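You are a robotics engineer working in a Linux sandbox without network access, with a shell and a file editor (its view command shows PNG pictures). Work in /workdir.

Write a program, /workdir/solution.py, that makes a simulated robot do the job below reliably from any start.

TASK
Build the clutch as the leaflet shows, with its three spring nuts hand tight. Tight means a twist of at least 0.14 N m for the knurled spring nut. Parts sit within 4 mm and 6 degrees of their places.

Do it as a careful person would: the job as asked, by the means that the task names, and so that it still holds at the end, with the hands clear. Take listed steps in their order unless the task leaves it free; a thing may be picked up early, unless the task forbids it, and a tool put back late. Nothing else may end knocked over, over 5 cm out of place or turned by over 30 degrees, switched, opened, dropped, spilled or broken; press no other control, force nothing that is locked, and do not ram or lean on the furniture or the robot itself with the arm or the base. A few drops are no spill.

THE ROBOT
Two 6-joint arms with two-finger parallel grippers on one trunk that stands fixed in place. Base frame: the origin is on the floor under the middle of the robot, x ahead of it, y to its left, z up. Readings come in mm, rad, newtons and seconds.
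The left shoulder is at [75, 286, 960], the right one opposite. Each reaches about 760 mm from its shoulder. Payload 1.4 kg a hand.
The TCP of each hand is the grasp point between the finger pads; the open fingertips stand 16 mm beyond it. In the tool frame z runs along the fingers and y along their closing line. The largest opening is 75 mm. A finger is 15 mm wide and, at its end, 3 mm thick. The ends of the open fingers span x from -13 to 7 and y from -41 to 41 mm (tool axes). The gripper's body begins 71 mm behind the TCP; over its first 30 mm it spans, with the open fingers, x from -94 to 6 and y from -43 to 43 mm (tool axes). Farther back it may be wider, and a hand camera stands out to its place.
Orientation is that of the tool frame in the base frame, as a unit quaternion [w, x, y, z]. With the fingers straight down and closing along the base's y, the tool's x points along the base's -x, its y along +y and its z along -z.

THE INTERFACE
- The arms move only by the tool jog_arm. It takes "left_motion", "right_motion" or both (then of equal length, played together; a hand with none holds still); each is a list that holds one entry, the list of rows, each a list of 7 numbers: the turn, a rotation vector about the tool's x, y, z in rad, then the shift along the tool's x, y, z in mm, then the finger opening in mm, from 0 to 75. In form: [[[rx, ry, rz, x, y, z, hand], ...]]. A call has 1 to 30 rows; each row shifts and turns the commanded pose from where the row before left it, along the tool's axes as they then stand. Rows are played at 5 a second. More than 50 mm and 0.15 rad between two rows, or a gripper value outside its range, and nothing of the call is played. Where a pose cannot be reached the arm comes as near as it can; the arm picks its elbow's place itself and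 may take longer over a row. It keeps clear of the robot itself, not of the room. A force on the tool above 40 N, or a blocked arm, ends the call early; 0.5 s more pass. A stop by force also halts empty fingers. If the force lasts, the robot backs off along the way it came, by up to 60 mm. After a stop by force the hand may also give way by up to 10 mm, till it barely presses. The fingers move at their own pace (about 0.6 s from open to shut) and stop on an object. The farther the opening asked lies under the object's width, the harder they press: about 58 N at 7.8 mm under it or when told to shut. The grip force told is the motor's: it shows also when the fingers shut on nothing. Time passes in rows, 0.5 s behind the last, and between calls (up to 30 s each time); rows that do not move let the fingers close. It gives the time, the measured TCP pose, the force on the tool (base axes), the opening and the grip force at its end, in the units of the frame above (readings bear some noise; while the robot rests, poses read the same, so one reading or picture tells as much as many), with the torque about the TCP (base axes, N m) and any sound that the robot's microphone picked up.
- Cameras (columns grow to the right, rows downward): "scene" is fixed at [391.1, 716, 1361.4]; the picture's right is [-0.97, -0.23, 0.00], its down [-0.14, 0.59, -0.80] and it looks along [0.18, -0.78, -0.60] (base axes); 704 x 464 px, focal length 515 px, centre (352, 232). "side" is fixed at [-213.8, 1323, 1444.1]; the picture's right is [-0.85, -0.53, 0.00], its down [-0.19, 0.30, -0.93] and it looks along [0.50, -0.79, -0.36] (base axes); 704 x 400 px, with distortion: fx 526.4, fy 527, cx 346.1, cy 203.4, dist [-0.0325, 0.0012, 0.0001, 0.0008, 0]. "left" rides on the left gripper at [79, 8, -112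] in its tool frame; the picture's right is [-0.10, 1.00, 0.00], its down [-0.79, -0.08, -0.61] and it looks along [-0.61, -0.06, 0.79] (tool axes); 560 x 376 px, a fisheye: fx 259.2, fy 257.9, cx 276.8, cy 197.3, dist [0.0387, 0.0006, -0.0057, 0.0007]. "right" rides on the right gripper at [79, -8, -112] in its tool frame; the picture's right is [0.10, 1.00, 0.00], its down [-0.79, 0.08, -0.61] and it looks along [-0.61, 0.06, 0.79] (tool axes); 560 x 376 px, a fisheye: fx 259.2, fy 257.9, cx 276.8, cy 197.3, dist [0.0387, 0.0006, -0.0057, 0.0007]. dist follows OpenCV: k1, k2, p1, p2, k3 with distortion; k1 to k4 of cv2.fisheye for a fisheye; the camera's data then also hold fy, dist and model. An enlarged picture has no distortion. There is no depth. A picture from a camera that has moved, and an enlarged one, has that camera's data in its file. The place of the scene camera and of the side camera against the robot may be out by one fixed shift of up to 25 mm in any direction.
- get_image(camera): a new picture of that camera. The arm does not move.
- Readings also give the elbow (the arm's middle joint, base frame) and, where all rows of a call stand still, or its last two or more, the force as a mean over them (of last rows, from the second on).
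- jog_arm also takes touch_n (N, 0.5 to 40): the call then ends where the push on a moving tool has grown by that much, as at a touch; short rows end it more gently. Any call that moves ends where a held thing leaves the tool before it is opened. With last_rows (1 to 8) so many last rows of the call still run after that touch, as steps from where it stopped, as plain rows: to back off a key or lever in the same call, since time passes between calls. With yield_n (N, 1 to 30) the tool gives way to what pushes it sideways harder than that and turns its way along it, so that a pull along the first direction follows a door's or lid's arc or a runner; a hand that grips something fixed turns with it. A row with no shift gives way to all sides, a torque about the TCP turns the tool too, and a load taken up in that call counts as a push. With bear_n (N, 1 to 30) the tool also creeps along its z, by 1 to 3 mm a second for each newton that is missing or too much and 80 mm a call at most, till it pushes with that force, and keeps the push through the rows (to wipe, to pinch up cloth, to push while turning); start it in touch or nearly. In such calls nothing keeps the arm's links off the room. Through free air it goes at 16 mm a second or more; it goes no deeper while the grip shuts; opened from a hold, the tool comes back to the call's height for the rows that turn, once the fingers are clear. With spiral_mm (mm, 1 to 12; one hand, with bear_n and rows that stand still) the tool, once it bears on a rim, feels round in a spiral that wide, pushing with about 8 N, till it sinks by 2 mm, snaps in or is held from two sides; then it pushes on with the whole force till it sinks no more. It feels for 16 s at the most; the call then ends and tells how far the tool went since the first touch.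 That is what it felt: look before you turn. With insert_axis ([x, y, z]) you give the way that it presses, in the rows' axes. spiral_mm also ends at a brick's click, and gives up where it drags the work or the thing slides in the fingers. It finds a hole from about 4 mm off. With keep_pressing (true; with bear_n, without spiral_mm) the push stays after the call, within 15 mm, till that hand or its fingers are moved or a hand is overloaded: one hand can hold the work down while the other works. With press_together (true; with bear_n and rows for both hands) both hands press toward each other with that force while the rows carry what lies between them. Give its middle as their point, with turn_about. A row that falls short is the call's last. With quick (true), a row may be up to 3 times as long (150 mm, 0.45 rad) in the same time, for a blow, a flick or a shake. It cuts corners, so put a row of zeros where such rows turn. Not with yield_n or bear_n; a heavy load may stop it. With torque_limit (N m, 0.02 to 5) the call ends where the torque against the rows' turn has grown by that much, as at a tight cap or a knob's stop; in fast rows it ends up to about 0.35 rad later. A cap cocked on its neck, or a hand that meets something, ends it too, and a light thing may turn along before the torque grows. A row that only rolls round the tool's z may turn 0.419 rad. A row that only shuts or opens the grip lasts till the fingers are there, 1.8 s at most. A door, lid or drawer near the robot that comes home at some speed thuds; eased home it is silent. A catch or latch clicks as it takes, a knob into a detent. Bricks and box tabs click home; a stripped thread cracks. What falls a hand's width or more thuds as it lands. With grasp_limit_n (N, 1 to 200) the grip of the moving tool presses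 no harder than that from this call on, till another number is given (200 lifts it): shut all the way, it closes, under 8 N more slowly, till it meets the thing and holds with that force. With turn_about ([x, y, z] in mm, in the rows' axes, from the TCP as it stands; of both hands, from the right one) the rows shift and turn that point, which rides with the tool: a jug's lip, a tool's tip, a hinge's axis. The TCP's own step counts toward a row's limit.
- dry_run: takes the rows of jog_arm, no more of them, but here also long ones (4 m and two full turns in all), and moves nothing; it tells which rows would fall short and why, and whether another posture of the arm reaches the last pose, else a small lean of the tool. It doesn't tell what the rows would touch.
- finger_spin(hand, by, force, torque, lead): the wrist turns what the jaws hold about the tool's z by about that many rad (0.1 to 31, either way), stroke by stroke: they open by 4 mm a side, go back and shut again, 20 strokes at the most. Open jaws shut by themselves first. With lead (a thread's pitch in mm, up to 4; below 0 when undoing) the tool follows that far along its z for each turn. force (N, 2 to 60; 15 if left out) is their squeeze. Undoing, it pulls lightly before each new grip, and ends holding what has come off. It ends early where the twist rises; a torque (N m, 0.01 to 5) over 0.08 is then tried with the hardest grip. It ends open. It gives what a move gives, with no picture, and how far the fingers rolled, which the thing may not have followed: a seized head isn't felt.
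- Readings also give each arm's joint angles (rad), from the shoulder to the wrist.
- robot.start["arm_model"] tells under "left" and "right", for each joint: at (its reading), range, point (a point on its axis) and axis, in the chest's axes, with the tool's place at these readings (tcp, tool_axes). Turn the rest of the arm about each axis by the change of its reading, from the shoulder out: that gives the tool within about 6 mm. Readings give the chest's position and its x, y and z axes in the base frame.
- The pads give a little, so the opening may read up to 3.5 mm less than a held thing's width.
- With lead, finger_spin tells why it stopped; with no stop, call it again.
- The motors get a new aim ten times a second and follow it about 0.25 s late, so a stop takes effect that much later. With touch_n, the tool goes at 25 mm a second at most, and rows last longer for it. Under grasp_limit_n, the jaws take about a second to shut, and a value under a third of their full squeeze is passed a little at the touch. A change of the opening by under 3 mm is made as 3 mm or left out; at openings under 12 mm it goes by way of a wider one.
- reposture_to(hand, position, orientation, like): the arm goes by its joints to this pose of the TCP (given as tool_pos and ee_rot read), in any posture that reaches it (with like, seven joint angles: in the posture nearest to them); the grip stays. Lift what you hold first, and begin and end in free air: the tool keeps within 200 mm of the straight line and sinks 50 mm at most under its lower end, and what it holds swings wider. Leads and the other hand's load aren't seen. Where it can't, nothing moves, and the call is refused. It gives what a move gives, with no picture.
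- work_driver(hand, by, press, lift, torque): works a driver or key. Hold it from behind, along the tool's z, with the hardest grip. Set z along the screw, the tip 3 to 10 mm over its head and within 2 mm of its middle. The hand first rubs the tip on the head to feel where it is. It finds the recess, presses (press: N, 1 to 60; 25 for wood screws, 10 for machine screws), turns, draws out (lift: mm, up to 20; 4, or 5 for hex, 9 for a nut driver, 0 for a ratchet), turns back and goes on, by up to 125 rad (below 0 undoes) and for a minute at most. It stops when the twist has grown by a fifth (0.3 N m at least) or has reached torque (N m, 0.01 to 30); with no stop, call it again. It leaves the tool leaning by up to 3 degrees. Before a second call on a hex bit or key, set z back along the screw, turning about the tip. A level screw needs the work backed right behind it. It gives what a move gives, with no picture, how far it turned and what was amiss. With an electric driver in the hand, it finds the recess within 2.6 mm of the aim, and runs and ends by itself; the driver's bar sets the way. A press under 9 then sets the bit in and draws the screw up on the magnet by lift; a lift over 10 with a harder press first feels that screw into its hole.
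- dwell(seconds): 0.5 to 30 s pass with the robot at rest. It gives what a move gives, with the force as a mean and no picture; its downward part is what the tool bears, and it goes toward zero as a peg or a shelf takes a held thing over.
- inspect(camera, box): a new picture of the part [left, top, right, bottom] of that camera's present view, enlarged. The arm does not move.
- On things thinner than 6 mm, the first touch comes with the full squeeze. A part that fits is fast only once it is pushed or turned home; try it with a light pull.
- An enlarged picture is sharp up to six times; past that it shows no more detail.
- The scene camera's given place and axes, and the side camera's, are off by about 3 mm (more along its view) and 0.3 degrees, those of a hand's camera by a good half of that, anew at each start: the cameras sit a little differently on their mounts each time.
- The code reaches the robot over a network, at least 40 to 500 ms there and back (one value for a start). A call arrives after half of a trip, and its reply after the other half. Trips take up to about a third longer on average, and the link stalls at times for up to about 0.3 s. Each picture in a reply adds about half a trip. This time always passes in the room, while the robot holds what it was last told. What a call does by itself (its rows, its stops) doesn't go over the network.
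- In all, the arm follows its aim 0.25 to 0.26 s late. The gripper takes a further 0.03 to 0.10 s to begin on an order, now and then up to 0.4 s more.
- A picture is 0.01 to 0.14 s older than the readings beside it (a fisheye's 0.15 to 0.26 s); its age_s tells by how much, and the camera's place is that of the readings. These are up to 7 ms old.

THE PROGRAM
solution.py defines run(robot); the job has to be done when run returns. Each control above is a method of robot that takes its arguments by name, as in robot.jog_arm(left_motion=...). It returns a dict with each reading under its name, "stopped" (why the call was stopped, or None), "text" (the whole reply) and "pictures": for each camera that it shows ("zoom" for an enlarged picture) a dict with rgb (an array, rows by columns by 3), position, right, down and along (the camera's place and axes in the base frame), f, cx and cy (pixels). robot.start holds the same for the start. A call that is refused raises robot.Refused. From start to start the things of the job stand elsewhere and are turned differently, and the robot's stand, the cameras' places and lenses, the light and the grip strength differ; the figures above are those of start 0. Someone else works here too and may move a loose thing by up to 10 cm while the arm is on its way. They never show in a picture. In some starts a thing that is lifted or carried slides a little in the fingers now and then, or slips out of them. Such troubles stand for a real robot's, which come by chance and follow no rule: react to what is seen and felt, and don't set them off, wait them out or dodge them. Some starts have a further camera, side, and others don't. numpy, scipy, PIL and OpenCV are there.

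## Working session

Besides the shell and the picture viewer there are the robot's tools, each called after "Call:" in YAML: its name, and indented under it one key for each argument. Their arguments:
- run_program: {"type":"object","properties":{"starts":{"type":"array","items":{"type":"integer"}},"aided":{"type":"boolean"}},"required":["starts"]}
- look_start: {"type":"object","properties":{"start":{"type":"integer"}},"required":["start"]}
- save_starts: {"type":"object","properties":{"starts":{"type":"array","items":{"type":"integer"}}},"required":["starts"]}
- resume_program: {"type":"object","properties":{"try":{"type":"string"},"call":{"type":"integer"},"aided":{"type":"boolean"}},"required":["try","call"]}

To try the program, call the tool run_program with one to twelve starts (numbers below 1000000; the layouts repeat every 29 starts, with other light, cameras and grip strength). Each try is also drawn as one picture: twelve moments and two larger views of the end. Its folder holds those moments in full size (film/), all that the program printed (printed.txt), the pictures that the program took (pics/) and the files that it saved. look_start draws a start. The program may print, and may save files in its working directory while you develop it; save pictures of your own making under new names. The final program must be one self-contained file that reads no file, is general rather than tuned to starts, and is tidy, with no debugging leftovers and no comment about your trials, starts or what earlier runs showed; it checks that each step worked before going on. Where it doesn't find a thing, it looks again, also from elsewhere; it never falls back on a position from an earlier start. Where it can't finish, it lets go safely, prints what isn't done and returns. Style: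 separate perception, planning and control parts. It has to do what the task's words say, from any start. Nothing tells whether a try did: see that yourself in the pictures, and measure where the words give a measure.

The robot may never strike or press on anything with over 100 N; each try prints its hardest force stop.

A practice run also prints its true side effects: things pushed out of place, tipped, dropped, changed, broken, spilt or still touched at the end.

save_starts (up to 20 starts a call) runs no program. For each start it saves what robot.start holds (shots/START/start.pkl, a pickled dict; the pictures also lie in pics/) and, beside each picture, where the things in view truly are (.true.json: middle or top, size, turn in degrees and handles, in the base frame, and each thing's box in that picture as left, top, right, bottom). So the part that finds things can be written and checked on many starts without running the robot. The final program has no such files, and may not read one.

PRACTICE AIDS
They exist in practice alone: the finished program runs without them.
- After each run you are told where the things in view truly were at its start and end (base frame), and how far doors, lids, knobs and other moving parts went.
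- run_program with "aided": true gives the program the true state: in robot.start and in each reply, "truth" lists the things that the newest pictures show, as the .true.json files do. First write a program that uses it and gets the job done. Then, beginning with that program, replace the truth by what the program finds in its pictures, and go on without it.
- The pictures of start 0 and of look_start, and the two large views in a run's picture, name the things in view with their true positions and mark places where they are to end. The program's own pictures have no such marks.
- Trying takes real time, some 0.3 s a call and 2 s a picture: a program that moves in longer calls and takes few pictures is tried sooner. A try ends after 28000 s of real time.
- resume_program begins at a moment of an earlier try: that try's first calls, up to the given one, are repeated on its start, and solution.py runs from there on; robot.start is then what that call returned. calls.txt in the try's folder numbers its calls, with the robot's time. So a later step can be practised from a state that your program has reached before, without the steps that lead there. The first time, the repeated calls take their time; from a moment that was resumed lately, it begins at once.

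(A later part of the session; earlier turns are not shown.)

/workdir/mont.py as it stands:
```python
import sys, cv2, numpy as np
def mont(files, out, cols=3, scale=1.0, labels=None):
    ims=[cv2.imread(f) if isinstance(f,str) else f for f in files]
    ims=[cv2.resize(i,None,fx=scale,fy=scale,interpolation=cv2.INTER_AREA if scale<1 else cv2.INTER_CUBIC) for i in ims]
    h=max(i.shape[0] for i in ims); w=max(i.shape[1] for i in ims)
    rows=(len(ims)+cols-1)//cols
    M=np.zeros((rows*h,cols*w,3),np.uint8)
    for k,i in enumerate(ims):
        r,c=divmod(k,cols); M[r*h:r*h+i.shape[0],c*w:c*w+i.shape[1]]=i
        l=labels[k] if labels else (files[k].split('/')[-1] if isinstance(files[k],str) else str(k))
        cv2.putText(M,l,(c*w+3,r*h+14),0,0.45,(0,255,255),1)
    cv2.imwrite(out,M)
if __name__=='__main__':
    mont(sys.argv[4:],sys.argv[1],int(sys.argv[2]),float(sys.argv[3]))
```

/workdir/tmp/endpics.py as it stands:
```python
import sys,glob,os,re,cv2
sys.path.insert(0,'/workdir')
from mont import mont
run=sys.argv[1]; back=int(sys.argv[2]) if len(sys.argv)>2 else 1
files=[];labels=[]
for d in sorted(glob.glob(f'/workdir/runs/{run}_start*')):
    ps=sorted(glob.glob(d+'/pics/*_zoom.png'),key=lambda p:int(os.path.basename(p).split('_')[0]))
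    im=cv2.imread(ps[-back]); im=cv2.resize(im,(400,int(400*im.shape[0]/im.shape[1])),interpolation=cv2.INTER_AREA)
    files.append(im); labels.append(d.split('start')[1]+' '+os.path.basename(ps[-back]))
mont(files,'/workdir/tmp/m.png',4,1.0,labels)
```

```bash
cd /workdir && python3 mont.py tmp/m.png 2 1.0 runs/040_start8700/pics/311_zoom.png runs/040_start8700/pics/376_zoom.png; sed -n 85,260p src/g_control.py
```

```text
        poses = poses @ inv(nudged(np.eye(4), x[ArmErrors.TOOL]))
        poses[..., :3, 3] -= errors.shift(x, poses)
        q, spare = self.kinematics.solve(poses)
        q = q - errors.slack(x, q)
        return q, self.kinematics.margin(q, spare)

    def reading_for(self, pose):
        """The reading at which the tool truly has a pose."""
        read = pose
        for _ in range(4):
            read = read @ inv(self.estimator.tool(self.name, self.kinematics.solve(read)[0], read)) @ pose
        return read

    def play(self, commands, openings=None, **options):
        """Send commanded poses, in the frame of the readings, as rows; tell why they were cut short, if so."""
        openings = [self.opening] * len(commands) if openings is None else openings
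        for first in range(0, len(commands), 30):
            rows, last = [], self.command
            for pose, opening in zip(commands[first:first + 30], openings[first:first + 30]):
                step = inv(last) @ pose
                rows.append([*map(float, rotvec(step[:3, :3])), *map(float, step[:3, 3]), float(opening)])
                last = pose
            reply = self.rig.move("jog_arm", **{self.name + "_motion": [rows]}, **options)
            self.command, self.opening = last, rows[-1][6]
            reason = reply["stopped"] or next((f"{key}: {reply[key]}" for key in reply if "out of reach" in key), None)
            if reason:
                self.command, self.in_step = shifted(self.read, self.SAG * UP), False
            if self.load and abs(self.gap - self.load_gap) > 0.8: log("  gap", self.load_gap, self.gap)  # DEV
            self.check_load()
            if reason:
                return reason
        return None

    def check_load(self):
        if self.load and self.gap < self.load_gap - min(4.5, self.load_gap / 2):
            load, self.load = self.load, None
            self.set_opening(self.opening)
            if self.gap < 0.6:
                raise Lost(f"the {load.name} slipped out of the {self.name} hand", self.pose[:3, 3])
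            self.load, self.load_gap = load, self.gap
            raise Swung(f"the {load.name} has swung round in the {self.name} hand")

    def resume(self):
        """After a call was cut short, tie the commanded pose to the present one again, if the arm has room for that."""
        if not self.in_step:
            goal = shifted(self.read, self.SAG * UP)
            with contextlib.suppress(Trouble):
                self.rig.move("reposture_to", hand=self.name, position=goal[:3, 3].tolist(),
                              orientation=np.roll(Rotation.from_matrix(goal[:3, :3]).as_quat(), 1).tolist(),
                              like=np.insert(self.q, 2, 0.0).tolist())
                self.command, self.in_step = goal, True
            if not self.in_step: log("resume refused")  # DEV

    @staticmethod
    def straight(start, goal, step, turn=0.1):
        way = offset(goal, start)
        count = int(max(1, np.ceil(norm(way[:3]) / step), np.ceil(norm(way[3:]) / turn)))
        return [nudged(start, way * (i + 1) / count) for i in range(count)]

    def swing_over(self, start, goal, step):
        """Commands along an eased line in joint space, lifted where the hand or its load would dip."""
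        q = self.kinematics.solve(np.array([start, goal]))[0]
        outline = self.outline
        for count in itertools.count(2):
            t = np.linspace(0, 1, count + 1)
            postures = q[0] + np.outer(t - np.sin(2 * np.pi * t) / (8 * np.pi), q[1] - q[0])
            poses = [start, *map(self.kinematics.forward, postures[1:-1]), goal]
            hops = np.array([offset(b, a) for a, b in zip(poses, poses[1:])])
            if np.linalg.norm(hops[:, :3], axis=1).max() < step and np.linalg.norm(hops[:, 3:], axis=1).max() < 0.11:
                break
        heights = [lowest(self.estimator.tool(self.name, *pair), outline) for pair in zip(postures, poses)]
        level = min(heights[0], heights[-1], CLEAR_Z + self.SAG)
        return [shifted(pose, max(level - height, 0) * UP) for pose, height in zip(poses[1:], heights[1:])], postures

    def travel(self, goal, opening=None, precedence=True):
        """Rise clear of the work, swing over and come down to a true pose; the other arm gives way if need be."""
        reason = ""
        for _ in range(3):
            rise, drop = (max(CLEAR_Z - lowest(pose, self.outline), 0.0) for pose in (self.pose, goal))
            if rise > 10:
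                self.play(self.straight(self.command, shifted(self.command, (rise + 5) * UP), 15.0))
            if precedence and "other arm" in reason:
                self.other.park(precedence=False)
            self.resume()
            over = shifted(self.reading_for(shifted(goal, drop * UP)), self.SAG * UP)
            commands, postures = self.swing_over(self.command, over, 25.0 if self.load else 35.0)
            gaps = [apart(self.kinematics.skeleton(q), self.other.skeleton) for q in postures]
            if precedence and min(gaps) < min(ARMS_APART - 20, max(gaps[0] - 5, gaps[-1] + 1)):
                self.other.park(precedence=False)
            if drop:
                commands += self.straight(over, shifted(self.reading_for(goal), self.SAG * UP), 15.0)
            commands += commands[-1:] * 2
            reason = self.play(commands, None if opening is None else [opening] * len(commands))
            if not reason:
                log("travel", self.name, "lag", fmt(offset(self.read, self.command)), "r %.0f" % norm((self.read[:3, 3] - self.kinematics.base)[:2]))  # DEV
                return self.note_lead()
        raise Trouble(f"the {self.name} arm did not get to its goal")

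    def park(self, precedence=True):
        spot = parking(self.kinematics)
        if norm(offset(spot, self.pose)) > 45:
            self.travel(spot, precedence=precedence)

    def shift(self, step, pace=10.0, **options):
        """Move by a step (a shift, or a shift and a turn) from the present command."""
        commands = self.straight(self.command, nudged(self.command, np.r_[step, np.zeros(6 - len(step))]), pace)
        return self.play(commands + commands[-1:], **options)

    def set_opening(self, opening, **options):
        return self.play([self.command] * 2, [opening] * 2, **options)

    def note_lead(self):
        """Note how far the command lies from the tool in free air."""
        self.lead = offset(self.command, self.read)

    @property
    def pressing(self):
        """How much farther (mm) the command lies below the tool than when it came down through free air."""
        return self.read[2, 3] - self.command[2, 3] + self.lead[2]

    def miss(self, goal, point):
        """What a point of the tool still has to shift, and the tool to turn, to reach a goal pose."""
        pose = self.pose
        return np.r_[apply(goal, point) - apply(pose, point), offset(goal, pose)[3:]]

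    def correct(self, step, point):
        """Shift and turn the command about a point of the tool, never far from where the tool is."""
        wanted = turned(shifted(self.command, step[:3]), step[3:], apply(self.command, point) + step[:3])
        limit = np.r_[[9.0] * 2, 14.0, [rad(6)] * 3] + np.abs(step) * (norm(step[:3]) > 8)
        lead = np.clip(offset(wanted, self.read), np.minimum(self.lead, 0) - limit, np.maximum(self.lead, 0) + limit)
        commands = self.straight(self.command, nudged(self.read, lead), 6.0, 0.05)
        if self.play(commands + commands[-1:]):
            raise Trouble(f"the {self.name} arm was stopped")

    def settle(self, goal, point, across, upright, turn_deg, tries=8):
        """Correct the command until the tool rests at a goal pose, within some tolerances; tell if it does."""
        trace = []  # DEV
        for attempt in range(tries + 1):
            miss = self.miss(goal, point)
            trace.append(fmt(miss))  # DEV
            close = norm(miss[:2]) < across and abs(miss[2]) < upright and norm(miss[3:]) < rad(turn_deg)
            if close or attempt == tries:
                log("  settle", attempt, trace[0], "->", trace[-1], "press %.1f" % self.pressing, "" if close else "UNSETTLED")  # DEV
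                return close
            miss[2] *= abs(miss[2]) > 0.6 * upright
            self.correct(0.8 * miss, point)

    def lower(self, goal, point, pace=3.0, most=7.0, patience=1):
        """Come straight down to a goal pose, pressing no farther than most; tell the height that is left.

        Where it is held up, the tool keeps feeling toward the goal's vertical for some more steps."""
        trace = []  # DEV
        for _ in range(60):
            miss = self.miss(goal, point)
            trace.append("%.1f,%.1f,%.1f/%.0f" % (*miss[:3], self.pressing))  # DEV
            patience -= self.pressing > most - 1.5
            if miss[2] > -0.7 or patience < 0:
                break
            step = miss * np.r_[[0.7 if norm(miss[:2]) > 0.3 else 0.0] * 2, 1.0, [0.5] * 3]
            step[2] = max(step[2] + np.clip(self.pressing - 1.0, 0.0, -0.6 * step[2]), -pace, self.pressing - most)
            self.correct(step, point)
        log("  lower", " ".join(trace), "turn", np.round(deg(miss[3:]), 1))  # DEV
        return -miss[2]

    def feel_about(self):
        """Circle ever wider while the tool is held up, till it sinks."""
        centre, height = self.command, self.pose[2, 3]
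        for radius in (3.0, 5.0, 7.0, 9.0):
            if self.play([shifted(centre, polar(radius, a)) for a in np.arange(13) * np.pi / 6] + [centre] * 2):
                raise Trouble(f"the {self.name} arm was stopped")
            log("  felt about", radius, height - self.pose[2, 3])  # DEV
            if self.pose[2, 3] < height - 1.5:
                return


class Rig:
```

View /workdir/tmp/m.png

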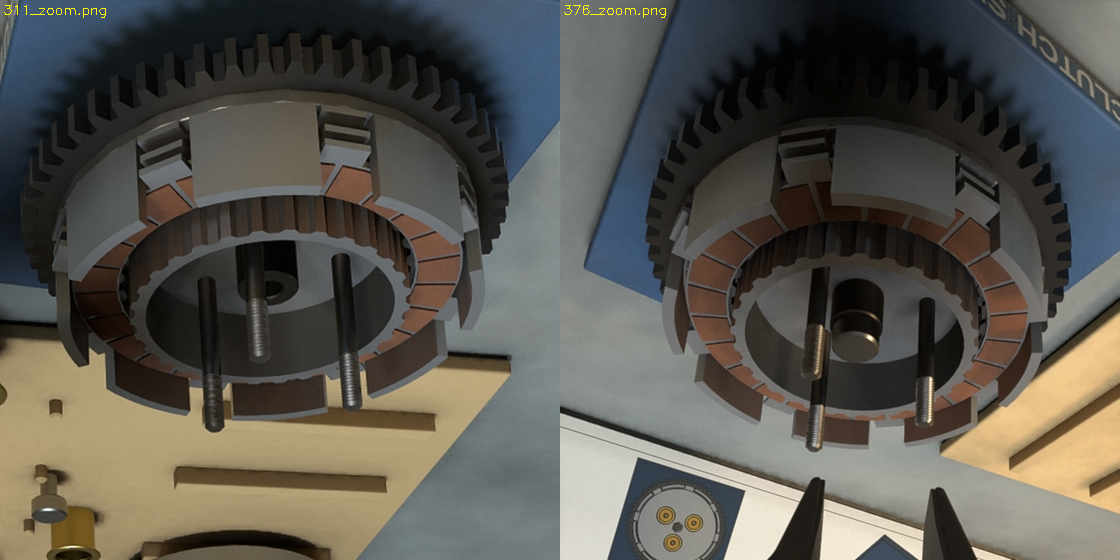

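```bash
cd /workdir && grep -n -B4 -A6 reposture runs/040_start8711/calls.txt; for d in runs/039_* runs/040_*; do echo -n "$(basename $d):$(grep -c reposture $d/calls.txt) "; done; echo; sed -n 195,275p src/i_work.py
```

```text
1099-1099 1602.5 s jog_arm
1100-1100 1605.0 s jog_arm
1101-1101 1605.0 s inspect
1102-1102 1607.2 s jog_arm
1103:1103 1608.0 s reposture_to
1104-1104 1614.8 s jog_arm
1105-1105 1616.2 s jog_arm
1106-1106 1616.3 s inspect
1107-1107 1616.6 s inspect
1108-1108 1616.8 s inspect
1109-1109 1618.3 s jog_arm
039_start5804:0 039_start5807:0 039_start5808:0 039_start5815:0 039_start5816:0 039_start5817:0 039_start5818:0 039_start5820:0 039_start5821:0 039_start5822:1 039_start5824:0 039_start5825:0 040_start8700:0 040_start8701:1 040_start8702:0 040_start8703:0 040_start8705:1 040_start8706:0 040_start8710:0 040_start8711:1 040_start8713:0 040_start8719:0 040_start8726:0 040_start8727:2 
        log("release", fpose(release))  # DEV
        self.let_go(arm, hold.opening)
        return release

    @staticmethod
    def turn_commands(arm, axis_point, angle, step):
        """Commands that turn the tool about the vertical through a point, and follow a thread of 1 mm."""
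        start, lag = arm.pose, offset(arm.command, arm.read)
        count = int(np.ceil(abs(angle) / step))
        turns = angle * np.arange(1, count + 1) / count
        poses = [shifted(turned(start, a * UP, axis_point), a / (2 * np.pi) * UP) for a in turns]
        return [nudged(arm.reading_for(pose), lag) for pose in poses]

    def reach_nut(self, nut):
        """Bring open fingers around a nut on its stud, at the start of a stroke; tell the arm, the grip and the stroke."""
        plan = self.planner.strokes(nut, 4.0) or self.planner.strokes(nut, 2.0) or self.planner.strokes(nut, 0.5)
        if plan is None:
            raise Trouble("a nut is out of reach")
        arm, grip, stroke = plan
        log("strokes", arm.name, "pitch %.0f" % deg(np.arccos(-grip[2, 2])), "stroke %.0f" % deg(stroke))  # DEV
        nut.pose = frame(nut.pose[:3, 3])
        tool = nut.pose @ grip
        self.scout.post_witness(arm, [shifted(tool, 60 * UP), tool, turned(tool, -stroke * UP, nut.pose[:3, 3])])
        self.world.loose.append(nut)
        self.estimator.track("part", nut.pose, spread([0.5, 0.5, 1.5], [0.5, 0.5, 0.1]))
        self.world.followed = nut
        self.approach(arm, nut, tool, NUT_OPENING, lambda: self.scout.watch(arm) or None)
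        return arm, grip, stroke

    @staticmethod
    def way_back(commands, sinking=0.0):
        """The commands of a stroke backward, in an arch over the neighbours, to end lower by what the nut has sunk."""
        shares = np.linspace(0, 1, len(commands))[1:]
        return [shifted(pose, (4.0 * np.sin(np.pi * s) - sinking * s) * UP) for pose, s in zip(commands[-2::-1], shares)]

    @staticmethod
    def check_stroke(arm, tool, stopped):
        miss = arm.miss(tool, PAD)
        log("  stroke", fmt(miss))  # DEV
        if stopped or norm(miss[:2]) > 5.0 or norm(miss[3:]) > rad(3.0):
            raise Trouble("the hand has caught on something while turning a nut")

    def run_down(self, nut):
        """Turn a nut down its stud with a light grip, stroke by stroke, until it no longer sinks."""
        arm, grip, stroke = self.reach_nut(nut)
        foot, start = self.world.part[:3, 3], self.world.part[2, 3]
        turned_by = 0.0
        while turned_by < 2 * np.pi * (start - TABLE_Z - NUT_SEAT + 0.3):
            there = [arm.command] + self.turn_commands(arm, foot, -stroke, 0.135)
            back = self.way_back(there, stroke / (2 * np.pi))
            openings = [0.0] * (len(there) + 1) + [NUT_OPENING] * (len(back) + 2)
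            stopped = arm.play(there + there[-1:] * 2 + back + back[-1:], openings, grasp_limit_n=RUNNING_SQUEEZE)
            turned_by += stroke - rad(3)
            foot[2] = max(start - turned_by / (2 * np.pi), TABLE_Z + NUT_SEAT)
            self.check_stroke(arm, frame(foot) @ grip, stopped)
            arm.settle(frame(foot) @ grip, PAD, 1.5, 2.0, 2.5, tries=3)
        self.world.followed.pose = frame(foot)
        tell("run down", self.world, nut)  # DEV
        return arm, frame(foot) @ grip, stroke

    def feel_stroke(self, arm, tool, foot, stroke, squeeze=None):
        """Make one clockwise stroke in short moves, idle or with a squeeze; tell the twist felt after each move."""
        arm.settle(tool, PAD, 1.0, 1.5, 2.5, tries=4)
        start, there, twists = arm.command, self.turn_commands(arm, foot, -stroke, rad(3)), []
        if squeeze:
            arm.set_opening(0.0, grasp_limit_n=squeeze)
        for chunk in np.array_split(there, 5):
            if arm.play(list(chunk)):
                raise Trouble("a stroke on a nut was cut short")
            twists.append(arm.twist_about(foot))
            log("    felt", "%.1f" % deg(offset(arm.pose, tool)[5]), arm.gap, arm.torque, arm.force)  # DEV
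        if squeeze and arm.gap < 12:
            raise Trouble("the fingers have missed a nut")
        arm.set_opening(NUT_OPENING)
        self.check_stroke(arm, tool, arm.play(self.way_back([start] + there[::-2][::-1]) + [start]))
        return np.array(twists)

    def tighten(self, arm, tool, foot, stroke):
        """Turn with a firm grip until the twist, beyond that of an idle stroke, is high in two strokes out of three.

        Tell the twist that both of them reached."""
```

```bash
cd /workdir && sed -n 960,1110p runs/040_start8711/calls.txt | awk '{printf "%s:%s%s ", $1,$2,substr($4,1,1)}'; echo; ls runs/040_start8711/pics/*_zoom.png | xargs -n1 basename | sort -n | awk -F_ '$1>1020 && $1<1200{printf "%s ",$1}'; echo; ls runs/040_start8711/film; sed -n 275,330p src/i_work.py; grep -n "def withdraw" -A22 src/i_work.py; grep -n "def find_seated" -A32 src/h_look.py
```

```text
960:1268.9j 961:1269.9j 962:1270.9j 963:1271.9j 964:1272.9j 965:1273.8j 966:1277.4j 967:1281.0j 968:1282.0j 969:1283.0j 970:1284.0j 971:1284.9j 972:1287.1j 973:1288.3j 974:1290.5j 975:1291.5j 976:1293.7j 977:1293.8i 978:1294.1i 979:1297.8j 980:1297.9i 981:1298.2i 982:1300.1j 983:1300.2i 984:1300.6i 985:1301.7j 986:1302.7j 987:1303.6j 988:1304.6j 989:1305.6j 990:1306.6j 991:1307.6j 992:1307.7i 993:1308.0i 994:1309.2j 995:1316.5j 996:1317.5j 997:1324.7j 998:1331.7j 999:1338.9j 1000:1345.9j 1001:1353.3j 1002:1360.3j 1003:1367.5j 1004:1374.8j 1005:1382.2j 1006:1389.0j 1007:1396.0j 1008:1403.2j 1009:1410.2j 1010:1417.2j 1011:1424.2j 1012:1431.2j 1013:1438.2j 1014:1445.0j 1015:1452.0j 1016:1458.8j 1017:1465.8j 1018:1472.8j 1019:1479.8j 1020:1486.8j 1021:1487.8j 1022:1494.8j 1023:1495.8j 1024:1497.2j 1025:1498.6j 1026:1500.0j 1027:1501.3j 1028:1502.8j 1029:1503.8j 1030:1506.6j 1031:1507.6j 1032:1509.0j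 1033:1510.4j 1034:1511.8j 1035:1513.1j 1036:1514.5j 1037:1515.9j 1038:1517.1j 1039:1519.9j 1040:1521.3j 1041:1522.7j 1042:1524.1j 1043:1525.5j 1044:1526.8j 1045:1528.2j 1046:1529.4j 1047:1532.2j 1048:1533.2j 1049:1534.6j 1050:1536.1j 1051:1537.5j 1052:1538.8j 1053:1540.2j 1054:1541.6j 1055:1542.8j 1056:1545.5j 1057:1547.5j 1058:1548.5j 1059:1551.8j 1060:1551.8i 1061:1552.2i 1062:1556.3j 1063:1556.4i 1064:1556.7i 1065:1560.6j 1066:1560.7i 1067:1560.9i 1068:1567.2j 1069:1567.3i 1070:1567.5i 1071:1574.5j 1072:1577.1j 1073:1577.2i 1074:1579.1j 1075:1579.2i 1076:1580.3j 1077:1581.3j 1078:1582.2j 1079:1583.2j 1080:1584.2j 1081:1585.2j 1082:1586.2j 1083:1587.2j 1084:1588.2j 1085:1589.4j 1086:1590.3j 1087:1591.3j 1088:1592.3j 1089:1593.3j 1090:1593.4i 1091:1594.8j 1092:1595.8j 1093:1596.8j 1094:1597.7j 1095:1598.7j 1096:1599.7j 1097:1600.7j 1098:1601.7j 1099:1602.5j 1100:1605.0j 1101:1605.0i 1102:1607.2j 1103:1608.0r 1104:1614.8j 1105:1616.2j 1106:1616.3i 1107:1616.6i 1108:1616.8i 1109:1618.3j 1110:1619.3j 
1036 1037 1039 1040 1042 1043 1051 1052 1123 1124 1126 1127 1129 1130 1132 1133 1136 1138 1153 1164 1169 1170 1171 1180 1181 1182 1189 1190 1192 1193 
00_0s.png
01_56s.png
02_110s.png
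03_172s.png
04_272s.png
05_430s.png
06_700s.png
07_861s.png
08_1069s.png
09_1317s.png
10_1627s.png
11_1985s.png
        Tell the twist that both of them reached."""
        stroke, peaks, reached = min(stroke, rad(60)), [], 0.0
        idle = self.feel_stroke(arm, tool, foot, stroke)
        while len(peaks) < 12 and reached <= TIGHT_TWIST:
            weak = sum(peak <= TIGHT_TWIST for peak in peaks)
            squeeze = min(TIGHTENING_SQUEEZE + 5.0 * max(weak - 1, 0), HARDEST_SQUEEZE)
            twists = self.feel_stroke(arm, tool, foot, stroke, squeeze) - idle
            log("  tighten", twists, "idle", idle, squeeze)  # DEV
            peaks.append(float(np.sort(twists)[-2:].mean()))
            reached = sorted([0.0, *peaks[-3:]])[-2]
        return reached
81:    def withdraw(self):
82-        """Take empty hands straight up out of the work."""
83-        self.world.unfollow()
84-        for arm in self.rig.arms.values():
85-            if lowest(arm.pose, arm.outline) < TABLE_Z + STUD_TOP + 20:
86-                if arm.opening == 0 and arm.gap > 1:
87-                    arm.set_opening(arm.gap + 8.0)
88-                arm.shift((30 + max(arm.pressing, 0)) * UP, 5.0)
89-
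90-    def put_down(self, arm, thing, width, rest):
91-        """Set the held thing down at a resting pose on the bench."""
92-        hold = self.planner.placing(arm, thing, width, rest=rest)
93-        if hold is None:
94-            raise Trouble(f"the {thing.shape.name} cannot be put down as it sits in the hand")
95-        arm.travel(self.aim(hold, shifted(hold.part, 20 * UP))[0])
96-        self.scout.sight_fixtures(arm, rest[:3, 3])
97-        self.world.sight(self.scout.part_view(arm.name), thing)
98-        arm.settle(*self.aim(hold, shifted(hold.part, 10 * UP)), 2.0, 4.0, 1.2)
99-        arm.lower(*self.aim(hold, shifted(hold.part, -0.7 * UP)), most=4.0)
100-        self.let_go(arm, hold.opening)
101-        self.world.unfollow()
102-        if tilt_of(rest) < 0.1:
103-            thing.pose = rest @ frame(R=rot_z(yaw_of(thing.pose)))
275:    def find_seated(self, arm, shape, guesses, least=0.48):
276-        """A part's pose in the basket's frame, or None; it is looked at from more sides unless it is at the first guess."""
277-        pose = None
278-        for aside in (0, 45, -45):
279-            found = self.fit_seated(arm, shape, guesses, least, aside)
280-            pose = pose if found is None else found
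281-            if at_home(shape, pose, guesses[0]):
282-                break
283-        return pose
284-
285-    def fit_seated(self, arm, shape, guesses, least, aside_deg):
286-        """The pose near one of some guesses at which a part shows best in the hands' cameras."""
287-        world = self.world
288-        self.look_from(arm, world.basket[:3, 3] + 60 * UP, 75, 215, 60, aside_deg)
289-        views = [view for view in map(self.basket_view, self.rig.arms)
290-                 if world.sight(view, BASKET, hiding=[(shape, world.basket @ guesses[0])])]
291-        if not views:
292-            return self.check_basket()
293-        for view in views:
294-            view.pose = self.rig.estimator.camera(view)
295-        keep(f"seated{len(world.built)}_{CALLS[0]}", views[0], others=[(v.camera, cv2.imencode('.png', v.rgb)[1], v.pose, v.focal, v.centre) for v in views[1:]], shape=shape.name, guesses=guesses, basket=world.basket, solids=[(s.name, p) for s, p in world.solids()])  # DEV
296-        covariance = spread([1.5, 1.5, 2.0], [2.5, 2.5, 90 if shape is SPRING else 2.0])
297-        fits = [refine(views, shape, world.basket @ guess, world.basket @ guess, covariance, world.solids(), WIDE)
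298-                for guess in guesses]
299-        best = max(fits, key=lambda fit: fit.score + 0.04 * at_home(shape, inv(world.basket) @ fit.pose, guesses[0]))
300-        if shape in PLATES and best.quality < 0.6:
301-            best = max(best, fallen_plate(world, views, world.basket[:3, 3], 24, shape), key=lambda fit: fit.quality)
302-        log("seated", [snap("seated", v, [(shape, best.pose)], blockers=world.solids()) for v in views], " ".join("%.2f(%.0f,t%.0f)" % (f.quality, f.pose[2, 3] - TABLE_Z, deg(tilt_of(f.pose))) for f in fits), fpose(inv(world.basket) @ best.pose))  # DEV
303-        return inv(world.basket) @ best.pose if best.quality > least else None
```

```bash
cd /workdir && tmp/pp runs/040_start8711 1126 1172 1 4 0.65
```

```text
(no output)
```

View /workdir/tmp/m.png

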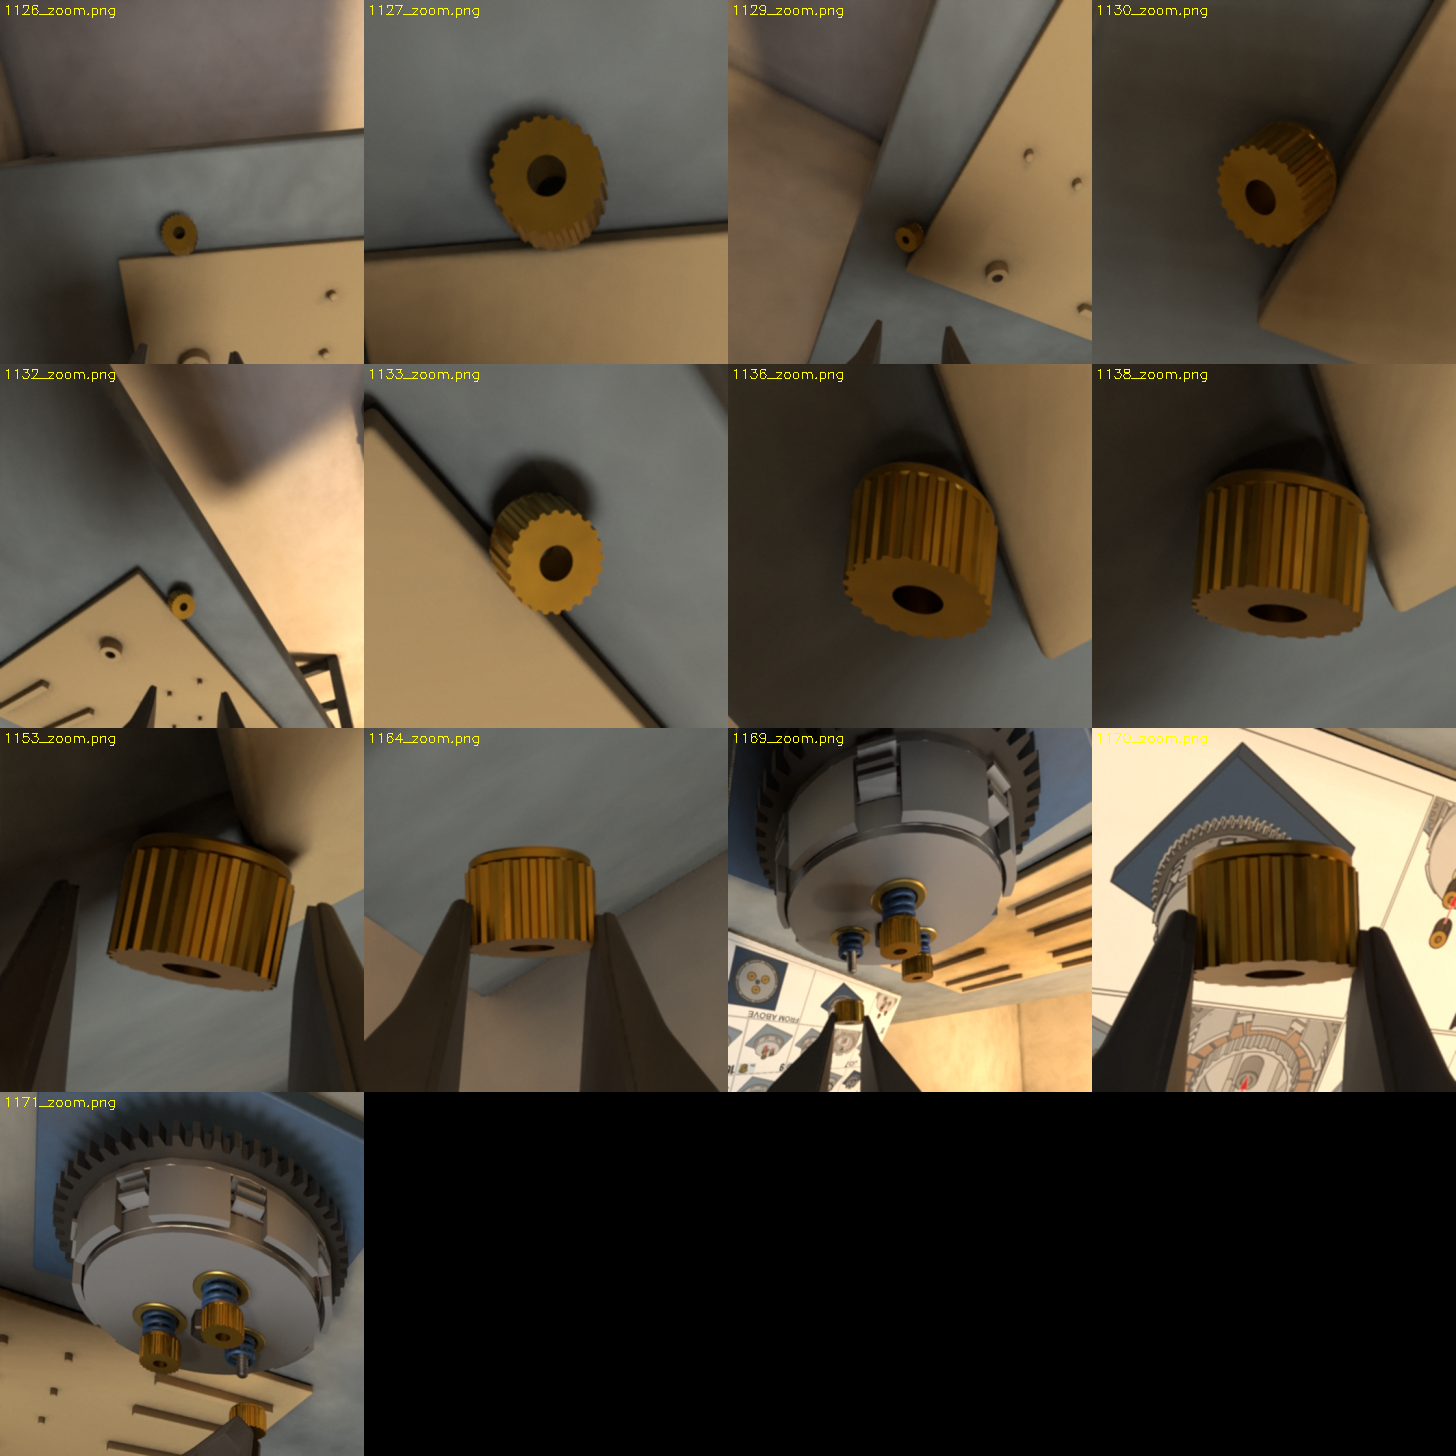

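```bash
cd /workdir && sed -n 1,80p src/i_work.py
```

```text
from h_look import *


# ======================================================================================
# CONTROL 3: picking, placing and turning
# ======================================================================================
SQUEEZE = {FRICTION: 25.0, STEEL: 25.0, PRESSURE: 50.0, LIFTER: 30.0, CUP: 30.0, SPRING: 25.0, NUT: 30.0}
RUNNING_SQUEEZE, TIGHTENING_SQUEEZE, HARDEST_SQUEEZE, TIGHT_TWIST = 14.0, 45.0, 55.0, 0.2
# For each part: the height of the opening that it goes into, and how well (mm, degrees) it is lined up there.
ENTRIES = {FRICTION: (WALL_TOP, 0.55, 0.6), STEEL: (WALL_TOP, 0.55, 0.8), LIFTER: (BOSS_TOP, 0.5, 1.5),
           PRESSURE: (HUB_TOP, 0.5, 0.6), CUP: (PRESSURE_TOP, 0.5, 1.2), SPRING: (CUP_SEAT + CUP.height, 0.6, 1.2),
           NUT: (STUD_TOP, 0.4, 0.8)}


class Worker:
    def __init__(self, rig, world, scout, planner):
        self.rig, self.world, self.scout, self.planner = rig, world, scout, planner
        self.estimator = rig.estimator

    def approach(self, arm, thing, tool, opening, look):
        """Bring the open fingers down around the followed thing, looking at it on the way; tool is the planned pose."""
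        world, planned = self.world, thing.pose

        def goal(height=0.0):
            return shifted(thing.shape.untwisted(world.part, planned) @ inv(planned) @ tool, height * UP)
        tips = lowest(tool, hand(round(opening)).corners[:2].reshape(-1, 3))
        above = 7.0 + (thing.shape.bounds(planned)[:, 2].max() - tips if thing.shape is not PRESSURE else 11.0)
        arm.travel(goal(above + 40), opening)
        seen = look()
        arm.shift(arm.miss(goal(above + 2), PAD))
        arm.note_lead()
        again = look()
        if not (seen if again is None else again):
            raise Lost(f"the {thing.shape.name} is no longer where it was", thing.middle)
        arm.settle(goal(above), PAD, 1.0, 4.0, 1.0)
        if arm.lower(goal(), PAD, 5.0) > 5.0 and arm.lower(goal(), PAD, most=10.0) > 5.0:
            raise Trouble(f"the fingers have met something over the {thing.shape.name}")
        before = goal()
        if look() is False or norm(offset(goal(), before)[:3]) > 4:
            raise Trouble(f"the {thing.shape.name} moved as the fingers came down")
        if not arm.settle(goal(), PAD, 1.0, 1.0, 1.2) and not arm.settle(goal(), PAD, 1.8, 1.8, 2.0, tries=5):
            raise Trouble(f"the fingers did not get around the {thing.shape.name}")

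    def pick(self, move, thing):
        arm, world = move.arm, self.world
        way = max(thing.shape.ways_up(thing.pose), key=lambda pose: pose[:3, 2] @ move.pick.part[:3, 2])
        if way is not thing.pose:
            self.estimator.reference["part"] = self.estimator.reference["part"] @ inv(thing.pose) @ way
            thing.pose = world.part
        self.approach(arm, thing, move.pick.tool, move.pick.opening,
                      lambda: world.sight(self.scout.part_view(arm.name), thing))
        tell("before grip", world, thing)  # DEV
        if move.grip.grounded:
            arm.lower(shifted(arm.pose, -3.0 * UP), PAD, 2.0, most=5.0)
        arm.set_opening(0.0, grasp_limit_n=SQUEEZE[thing.shape])
        log("grip", arm.gap, "expected", move.grip.width, move.grip.grounded)  # DEV
        if not -4.0 < arm.gap - move.grip.width < 1.2:
            arm.set_opening(move.pick.opening)
            world.unfollow()
            raise Trouble(f"the grip on the {thing.shape.name} failed")
        self.estimator.hand_over(arm)
        self.estimator.loosen("part", world.slip([0.4, 1.2, 0.4], [2.0, 1.0, 2.0]))
        arm.load, arm.load_gap = thing.shape, arm.gap
        arm.shift(45 * UP, 6.0)
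        if world.sight(self.scout.part_view(arm.name, 14.0), thing) is False:
            raise Trouble(f"the {thing.shape.name} does not sit well in the hand")
        log("in hand", fmt(offset(thing.shape.untwisted(self.estimator.local("part"), inv(move.pick.tool) @ thing.pose), inv(move.pick.tool) @ thing.pose)))  # DEV

    def aim(self, hold, wanted):
        """The tool pose that gives the held part a wanted pose, and the part's foot in the tool's frame."""
        held = self.world.followed.shape.untwisted(self.estimator.local("part"), inv(hold.tool) @ hold.part)
        return wanted @ inv(held), held[:3, 3]

    def let_go(self, arm, opening):
        """Open the fingers and rise clear; the part stays on the map where it was."""
        self.estimator.hand_over(None)
        arm.load = None
        arm.set_opening(opening)
        arm.shift((30 + max(arm.pressing, 0)) * UP, 5.0)
```

Call:
run_program:
  starts: [8709,8712,8714,8723,8728]

```text
start 8709: the program ran to its end; ended at 2132 s after 1238 calls; force stops 0; side effects: none; picture: runs/041_start8709/film.png
truly, at the start (base frame, mm): clutch basket middle [488.0, 106.0, 786.0], turned 19.0 degrees; friction plate middle [365.0, 295.0, 760.0], turned -89.0 degrees; steel plate middle [362.0, 445.0, 759.0], turned -89.0 degrees; friction plate middle [512.0, 448.0, 760.0], turned -89.0 degrees; steel plate middle [515.0, 298.0, 759.0], turned -89.0 degrees; friction plate middle [520.0, -90.0, 760.0], turned -90.0 degrees; clutch lifter middle [338.0, -177.0, 759.0], turned 18.0 degrees; pressure plate middle [509.0, -227.0, 770.0], turned -71.0 degrees; spring cup middle [374.0, -41.0, 760.0], turned 81.0 degrees; clutch spring middle [418.0, -26.0, 765.0], turned -114.0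 degrees; spring cup middle [410.0, -125.0, 760.0], turned -90.0 degrees; clutch spring middle [394.0, -295.0, 765.0], turned 96.0 degrees; spring cup middle [330.0, -107.0, 760.0], turned -139.0 degrees; clutch spring middle [281.0, -288.0, 748.0], turned 90.0 degrees; knurled spring nut middle [379.0, -79.0, 755.0], turned -99.0 degrees; knurled spring nut middle [381.0, -228.0, 755.0], turned -86.0 degrees
truly, at the end (base frame, mm): clutch basket middle [488.0, 106.0, 786.0], turned 19.0 degrees; friction plate middle [488.0, 106.0, 788.0], turned -26.0 degrees; steel plate middle [487.0, 105.0, 786.0], turned 175.0 degrees; friction plate middle [489.0, 105.0, 783.0], turned -161.0 degrees; steel plate middle [488.0, 105.0, 791.0], turned 175.0 degrees; friction plate middle [488.0, 105.0, 793.0], turned -26.0 degrees; clutch lifter middle [488.0, 106.0, 794.0], turned 5.0 degrees; pressure plate middle [488.0, 106.0, 807.0], turned 19.0 degrees; spring cup middle [480.0, 128.0, 800.0], turned 97.0 degrees; clutch spring middle [478.0, 128.0, 806.0], turned -106.0 degrees; spring cup middle [472.0, 87.0, 800.0], turned -38.0 degrees; clutch spring middle [471.0, 86.0, 806.0], turned 149.0 degrees; spring cup middle [512.0, 101.0, 799.0], turned -144.0 degrees; clutch spring middle [511.0, 101.0, 806.0], turned -142.0 degrees; knurled spring nut middle [480.0, 129.0, 829.0], turned -93.0 degrees; knurled spring nut middle [512.0, 101.0, 828.0], turned -155.0 degrees
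Trying again, as the friction plate slipped out of the right hand.
Trying again, as the friction plate slipped out of the left hand.
Trying again, as the spring cup slipped out of the left hand.
A nut is down and tight at 0.22 N m.
A nut is down and tight at 0.22 N m.
A nut is down and tight at 0.25 N m.

start 8712: the program ran to its end; ended at 1882 s after 1197 calls; force stops 0; side effects: none; picture: runs/041_start8712/film.png
truly, at the start (base frame, mm): clutch basket middle [584.0, -101.0, 786.0], turned -9.0 degrees; friction plate middle [453.0, 86.0, 760.0], turned -91.0 degrees; steel plate middle [455.0, 236.0, 759.0], turned -91.0 degrees; friction plate middle [605.0, 234.0, 760.0], turned -91.0 degrees; steel plate middle [603.0, 84.0, 759.0], turned -91.0 degrees; friction plate middle [620.0, -290.0, 760.0], turned -90.0 degrees; clutch lifter middle [415.0, -465.0, 759.0], turned 166.0 degrees; pressure plate middle [617.0, -458.0, 770.0], turned 33.0 degrees; spring cup middle [488.0, -273.0, 760.0], turned -161.0 degrees; clutch spring middle [405.0, -195.0, 748.0], turned -1.0 degrees; spring cup middle [510.0, -491.0, 760.0], turned -163.0 degrees; clutch spring middle [507.0, -451.0, 765.0], turned -140.0 degrees; spring cup middle [510.0, -385.0, 760.0], turned -90.0 degrees; clutch spring middle [460.0, -342.0, 765.0], turned 96.0 degrees; knurled spring nut middle [417.0, -277.0, 755.0], turned -52.0 degrees; knurled spring nut middle [430.0, -325.0, 755.0], turned -90.0 degrees
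truly, at the end (base frame, mm): clutch basket middle [584.0, -101.0, 786.0], turned -9.0 degrees; friction plate middle [585.0, -101.0, 788.0], turned -144.0 degrees; steel plate middle [586.0, -102.0, 786.0], turned -68.0 degrees; friction plate middle [584.0, -101.0, 783.0], turned 171.0 degrees; steel plate middle [584.0, -102.0, 791.0], turned -69.0 degrees; friction plate middle [585.0, -101.0, 793.0], turned -145.0 degrees; clutch lifter middle [585.0, -100.0, 794.0], turned -154.0 degrees; pressure plate middle [584.0, -101.0, 807.0], turned 110.0 degrees; spring cup middle [588.0, -77.0, 800.0], turned -144.0 degrees; clutch spring middle [603.0, -116.0, 806.0], turned -116.0 degrees; spring cup middle [603.0, -116.0, 799.0], turned -145.0 degrees; clutch spring middle [561.0, -109.0, 806.0], turned -107.0 degrees; spring cup middle [561.0, -110.0, 799.0], turned -59.0 degrees; clutch spring middle [587.0, -77.0, 806.0], turned 115.0 degrees; knurled spring nut middle [588.0, -77.0, 828.0], turned -94.0 degrees; knurled spring nut middle [562.0, -109.0, 828.0], turned -167.0 degrees
Trying again, as the steel plate slipped out of the left hand.
A nut is down and tight at 0.30 N m.
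A nut is down and tight at 0.28 N m.
A nut is down and tight at 0.29 N m.

start 8714: the program ran to its end; ended at 1901 s after 1157 calls; force stops 0; side effects: none; picture: runs/041_start8714/film.png
truly, at the start (base frame, mm): clutch basket middle [531.0, 114.0, 786.0], turned -176.0 degrees; friction plate middle [470.0, 290.0, 760.0], turned -90.0 degrees; steel plate middle [470.0, 440.0, 759.0], turned -90.0 degrees; friction plate middle [620.0, 440.0, 760.0], turned -90.0 degrees; steel plate middle [620.0, 290.0, 759.0], turned -90.0 degrees; friction plate middle [620.0, -70.0, 760.0], turned -83.0 degrees; clutch lifter middle [440.0, -170.0, 759.0], turned 56.0 degrees; pressure plate middle [652.0, -224.0, 770.0], turned -20.0 degrees; spring cup middle [476.0, -46.0, 760.0], turned 178.0 degrees; clutch spring middle [404.0, -29.0, 765.0], turned -156.0 degrees; spring cup middle [441.0, -226.0, 760.0], turned 38.0 degrees; clutch spring middle [527.0, -138.0, 765.0], turned 175.0 degrees; spring cup middle [544.0, -286.0, 760.0], turned -23.0 degrees; clutch spring middle [529.0, -103.0, 765.0], turned -84.0 degrees; knurled spring nut middle [404.0, -89.0, 755.0], turned 26.0 degrees; knurled spring nut middle [490.0, -168.0, 755.0], turned -161.0 degrees
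truly, at the end (base frame, mm): clutch basket middle [531.0, 114.0, 786.0], turned -176.0 degrees; friction plate middle [530.0, 115.0, 788.0], turned -41.0 degrees; steel plate middle [531.0, 114.0, 786.0], turned -176.0 degrees; friction plate middle [531.0, 114.0, 783.0], turned -176.0 degrees; steel plate middle [530.0, 114.0, 791.0], turned -56.0 degrees; friction plate middle [531.0, 115.0, 793.0], turned -86.0 degrees; clutch lifter middle [531.0, 115.0, 794.0], turned 80.0 degrees; pressure plate middle [531.0, 115.0, 807.0], turned 63.0 degrees; spring cup middle [533.0, 91.0, 800.0], turned 161.0 degrees; clutch spring middle [533.0, 91.0, 806.0], turned -171.0 degrees; spring cup middle [551.0, 128.0, 799.0], turned 61.0 degrees; clutch spring middle [552.0, 129.0, 806.0], turned -172.0 degrees; spring cup middle [509.0, 126.0, 799.0], turned -15.0 degrees; clutch spring middle [509.0, 125.0, 806.0], turned -52.0 degrees; knurled spring nut middle [533.0, 90.0, 829.0], turned 38.0 degrees; knurled spring nut middle [551.0, 128.0, 828.0], turned 150.0 degrees
A nut is down and tight at 0.30 N m.
A nut is down and tight at 0.23 N m.
A nut is down and tight at 0.21 N m.

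start 8723: the program ran to its end; ended at 1942 s after 1227 calls; force stops 0; side effects: none; picture: runs/041_start8723/film.png
truly, at the start (base frame, mm): clutch basket middle [502.0, -14.0, 786.0], turned -84.0 degrees; friction plate middle [456.0, 166.0, 760.0], turned -87.0 degrees; steel plate middle [449.0, 316.0, 759.0], turned -87.0 degrees; friction plate middle [599.0, 323.0, 760.0], turned -87.0 degrees; steel plate middle [606.0, 174.0, 759.0], turned -87.0 degrees; friction plate middle [620.0, -190.0, 760.0], turned -90.0 degrees; clutch lifter middle [489.0, -395.0, 759.0], turned 152.0 degrees; pressure plate middle [620.0, -340.0, 770.0], turned -90.0 degrees; spring cup middle [525.0, -176.0, 760.0], turned -94.0 degrees; clutch spring middle [483.0, -130.0, 765.0], turned -177.0 degrees; spring cup middle [417.0, -282.0, 760.0], turned -156.0 degrees; clutch spring middle [469.0, -334.0, 765.0], turned 91.0 degrees; spring cup middle [471.0, -285.0, 760.0], turned 108.0 degrees; clutch spring middle [520.0, -344.0, 765.0], turned -110.0 degrees; knurled spring nut middle [430.0, -165.0, 755.0], turned -90.0 degrees; knurled spring nut middle [471.0, -240.0, 755.0], turned 131.0 degrees
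truly, at the end (base frame, mm): clutch basket middle [502.0, -14.0, 786.0], turned -84.0 degrees; friction plate middle [501.0, -15.0, 788.0], turned -84.0 degrees; steel plate middle [502.0, -15.0, 786.0], turned -169.0 degrees; friction plate middle [502.0, -14.0, 783.0], turned -174.0 degrees; steel plate middle [502.0, -15.0, 791.0], turned -73.0 degrees; friction plate middle [502.0, -15.0, 793.0], turned -130.0 degrees; clutch lifter middle [502.0, -15.0, 794.0], turned -131.0 degrees; pressure plate middle [503.0, -15.0, 807.0], turned -85.0 degrees; spring cup middle [527.0, -12.0, 800.0], turned -75.0 degrees; clutch spring middle [527.0, -11.0, 806.0], turned -179.0 degrees; spring cup middle [488.0, 5.0, 799.0], turned -162.0 degrees; clutch spring middle [488.0, 5.0, 806.0], turned 135.0 degrees; spring cup middle [492.0, -36.0, 799.0], turned 4.0 degrees; clutch spring middle [492.0, -36.0, 806.0], turned -73.0 degrees; knurled spring nut middle [526.0, -12.0, 829.0], turned -91.0 degrees; knurled spring nut middle [488.0, 5.0, 828.0], turned 32.0 degrees
Trying again, as the steel plate slipped out of the left hand.
Trying again, as the spring cup is no longer where it was.
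Trying again, as the spring cup slipped out of the right hand.
A nut is down and tight at 0.20 N m.
A nut is down and tight at 0.34 N m.
A nut is down and tight at 0.25 N m.

start 8728: the program ran to its end; ended at 2099 s after 1283 calls; force stops 0; side effects: none; picture: runs/041_start8728/film.png
truly, at the start (base frame, mm): clutch basket middle [506.0, -11.0, 786.0], turned -85.0 degrees; friction plate middle [456.0, 190.0, 760.0], turned -93.0 degrees; steel plate middle [464.0, 339.0, 759.0], turned -93.0 degrees; friction plate middle [614.0, 332.0, 760.0], turned -93.0 degrees; steel plate middle [606.0, 182.0, 759.0], turned -93.0 degrees; friction plate middle [620.0, -190.0, 760.0], turned -90.0 degrees; clutch lifter middle [536.0, -397.0, 759.0], turned -54.0 degrees; pressure plate middle [620.0, -340.0, 770.0], turned -90.0 degrees; spring cup middle [372.0, -178.0, 751.0], turned -86.0 degrees; clutch spring middle [534.0, -184.0, 765.0], turned 93.0 degrees; spring cup middle [498.0, -323.0, 760.0], turned 74.0 degrees; clutch spring middle [470.0, -225.0, 765.0], turned -90.0 degrees; spring cup middle [430.0, -362.0, 760.0], turned -82.0 degrees; clutch spring middle [503.0, -240.0, 765.0], turned 102.0 degrees; knurled spring nut middle [430.0, -165.0, 755.0], turned -90.0 degrees; knurled spring nut middle [538.0, -312.0, 755.0], turned -10.0 degrees
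truly, at the end (base frame, mm): clutch basket middle [506.0, -11.0, 786.0], turned -85.0 degrees; friction plate middle [507.0, -11.0, 788.0], turned -40.0 degrees; steel plate middle [507.0, -11.0, 786.0], turned 179.0 degrees; friction plate middle [506.0, -11.0, 783.0], turned -175.0 degrees; steel plate middle [506.0, -11.0, 791.0], turned -73.0 degrees; friction plate middle [506.0, -12.0, 793.0], turned -130.0 degrees; clutch lifter middle [507.0, -11.0, 794.0], turned 20.0 degrees; pressure plate middle [506.0, -10.0, 807.0], turned 34.0 degrees; spring cup middle [496.0, -33.0, 799.0], turned 159.0 degrees; clutch spring middle [530.0, -7.0, 806.0], turned 91.0 degrees; spring cup middle [530.0, -8.0, 800.0], turned 106.0 degrees; clutch spring middle [492.0, 9.0, 806.0], turned -77.0 degrees; spring cup middle [492.0, 9.0, 799.0], turned -19.0 degrees; clutch spring middle [496.0, -33.0, 806.0], turned 133.0 degrees; knurled spring nut middle [530.0, -9.0, 829.0], turned -121.0 degrees; knurled spring nut middle [493.0, 9.0, 828.0], turned -66.0 degrees
Trying again, as the pressure plate has met something.
Trying again, as the pressure plate had to be laid down.
Trying again, as the spring cup is no longer where it was.
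A nut is down and tight at 0.26 N m.
A nut is down and tight at 0.24 N m.
A nut is down and tight at 0.29 N m.
```

```bash
cd /workdir; python3 tmp/endpics.py 041 1; md5sum solution.py runs/041_start8709/solution.py
echo slips: $(cat runs/0{39,40,41}_*/printed.txt | grep -c "slipped out") in $(grep -l "slipped out" runs/0{39,40,41}_*/printed.txt | wc -l) tries
grep -H -v "down and tight" runs/0{39,40,41}_*/printed.txt | sed 's#runs/##; s#/printed.txt##; s/Trying again, as//'
cat runs/0{39,40,41}_*/printed.txt | grep "down and tight" | awk '{print $8}' | sort -n | sed -n '1p;$p;$='
```

```text
25f9a681d235cc5ac49df861e31fd4e5  solution.py
25f9a681d235cc5ac49df861e31fd4e5  runs/041_start8709/solution.py
slips: 11 in 7 tries
039_start5818: the knurled spring nut is no longer where it was.
039_start5818: the knurled spring nut moved as the fingers came down.
039_start5818: the knurled spring nut moved as the fingers came down.
039_start5818: the knurled spring nut does not sit well in the hand.
039_start5818: the knurled spring nut had to be laid down.
039_start5822: the knurled spring nut slipped out of the right hand.
039_start5822: the knurled spring nut is no longer where it was.
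039_start5824: the knurled spring nut is no longer where it was.
040_start8701: the friction plate slipped out of the left hand.
040_start8702: the clutch spring is no longer where it was.
040_start8705: the spring cup slipped out of the right hand.
040_start8706: the clutch spring is no longer where it was.
040_start8713: the spring cup is no longer where it was.
040_start8727: the friction plate slipped out of the right hand.
040_start8727: the clutch spring slipped out of the right hand.
040_start8727: the knurled spring nut moved as the fingers came down.
040_start8727: the knurled spring nut cannot be gripped.
041_start8709: the friction plate slipped out of the right hand.
041_start8709: the friction plate slipped out of the left hand.
041_start8709: the spring cup slipped out of the left hand.
041_start8712: the steel plate slipped out of the left hand.
041_start8723: the steel plate slipped out of the left hand.
041_start8723: the spring cup is no longer where it was.
041_start8723: the spring cup slipped out of the right hand.
041_start8728: the pressure plate has met something.
041_start8728: the pressure plate had to be laid down.
041_start8728: the spring cup is no longer where it was.
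0.20
0.34
87
```

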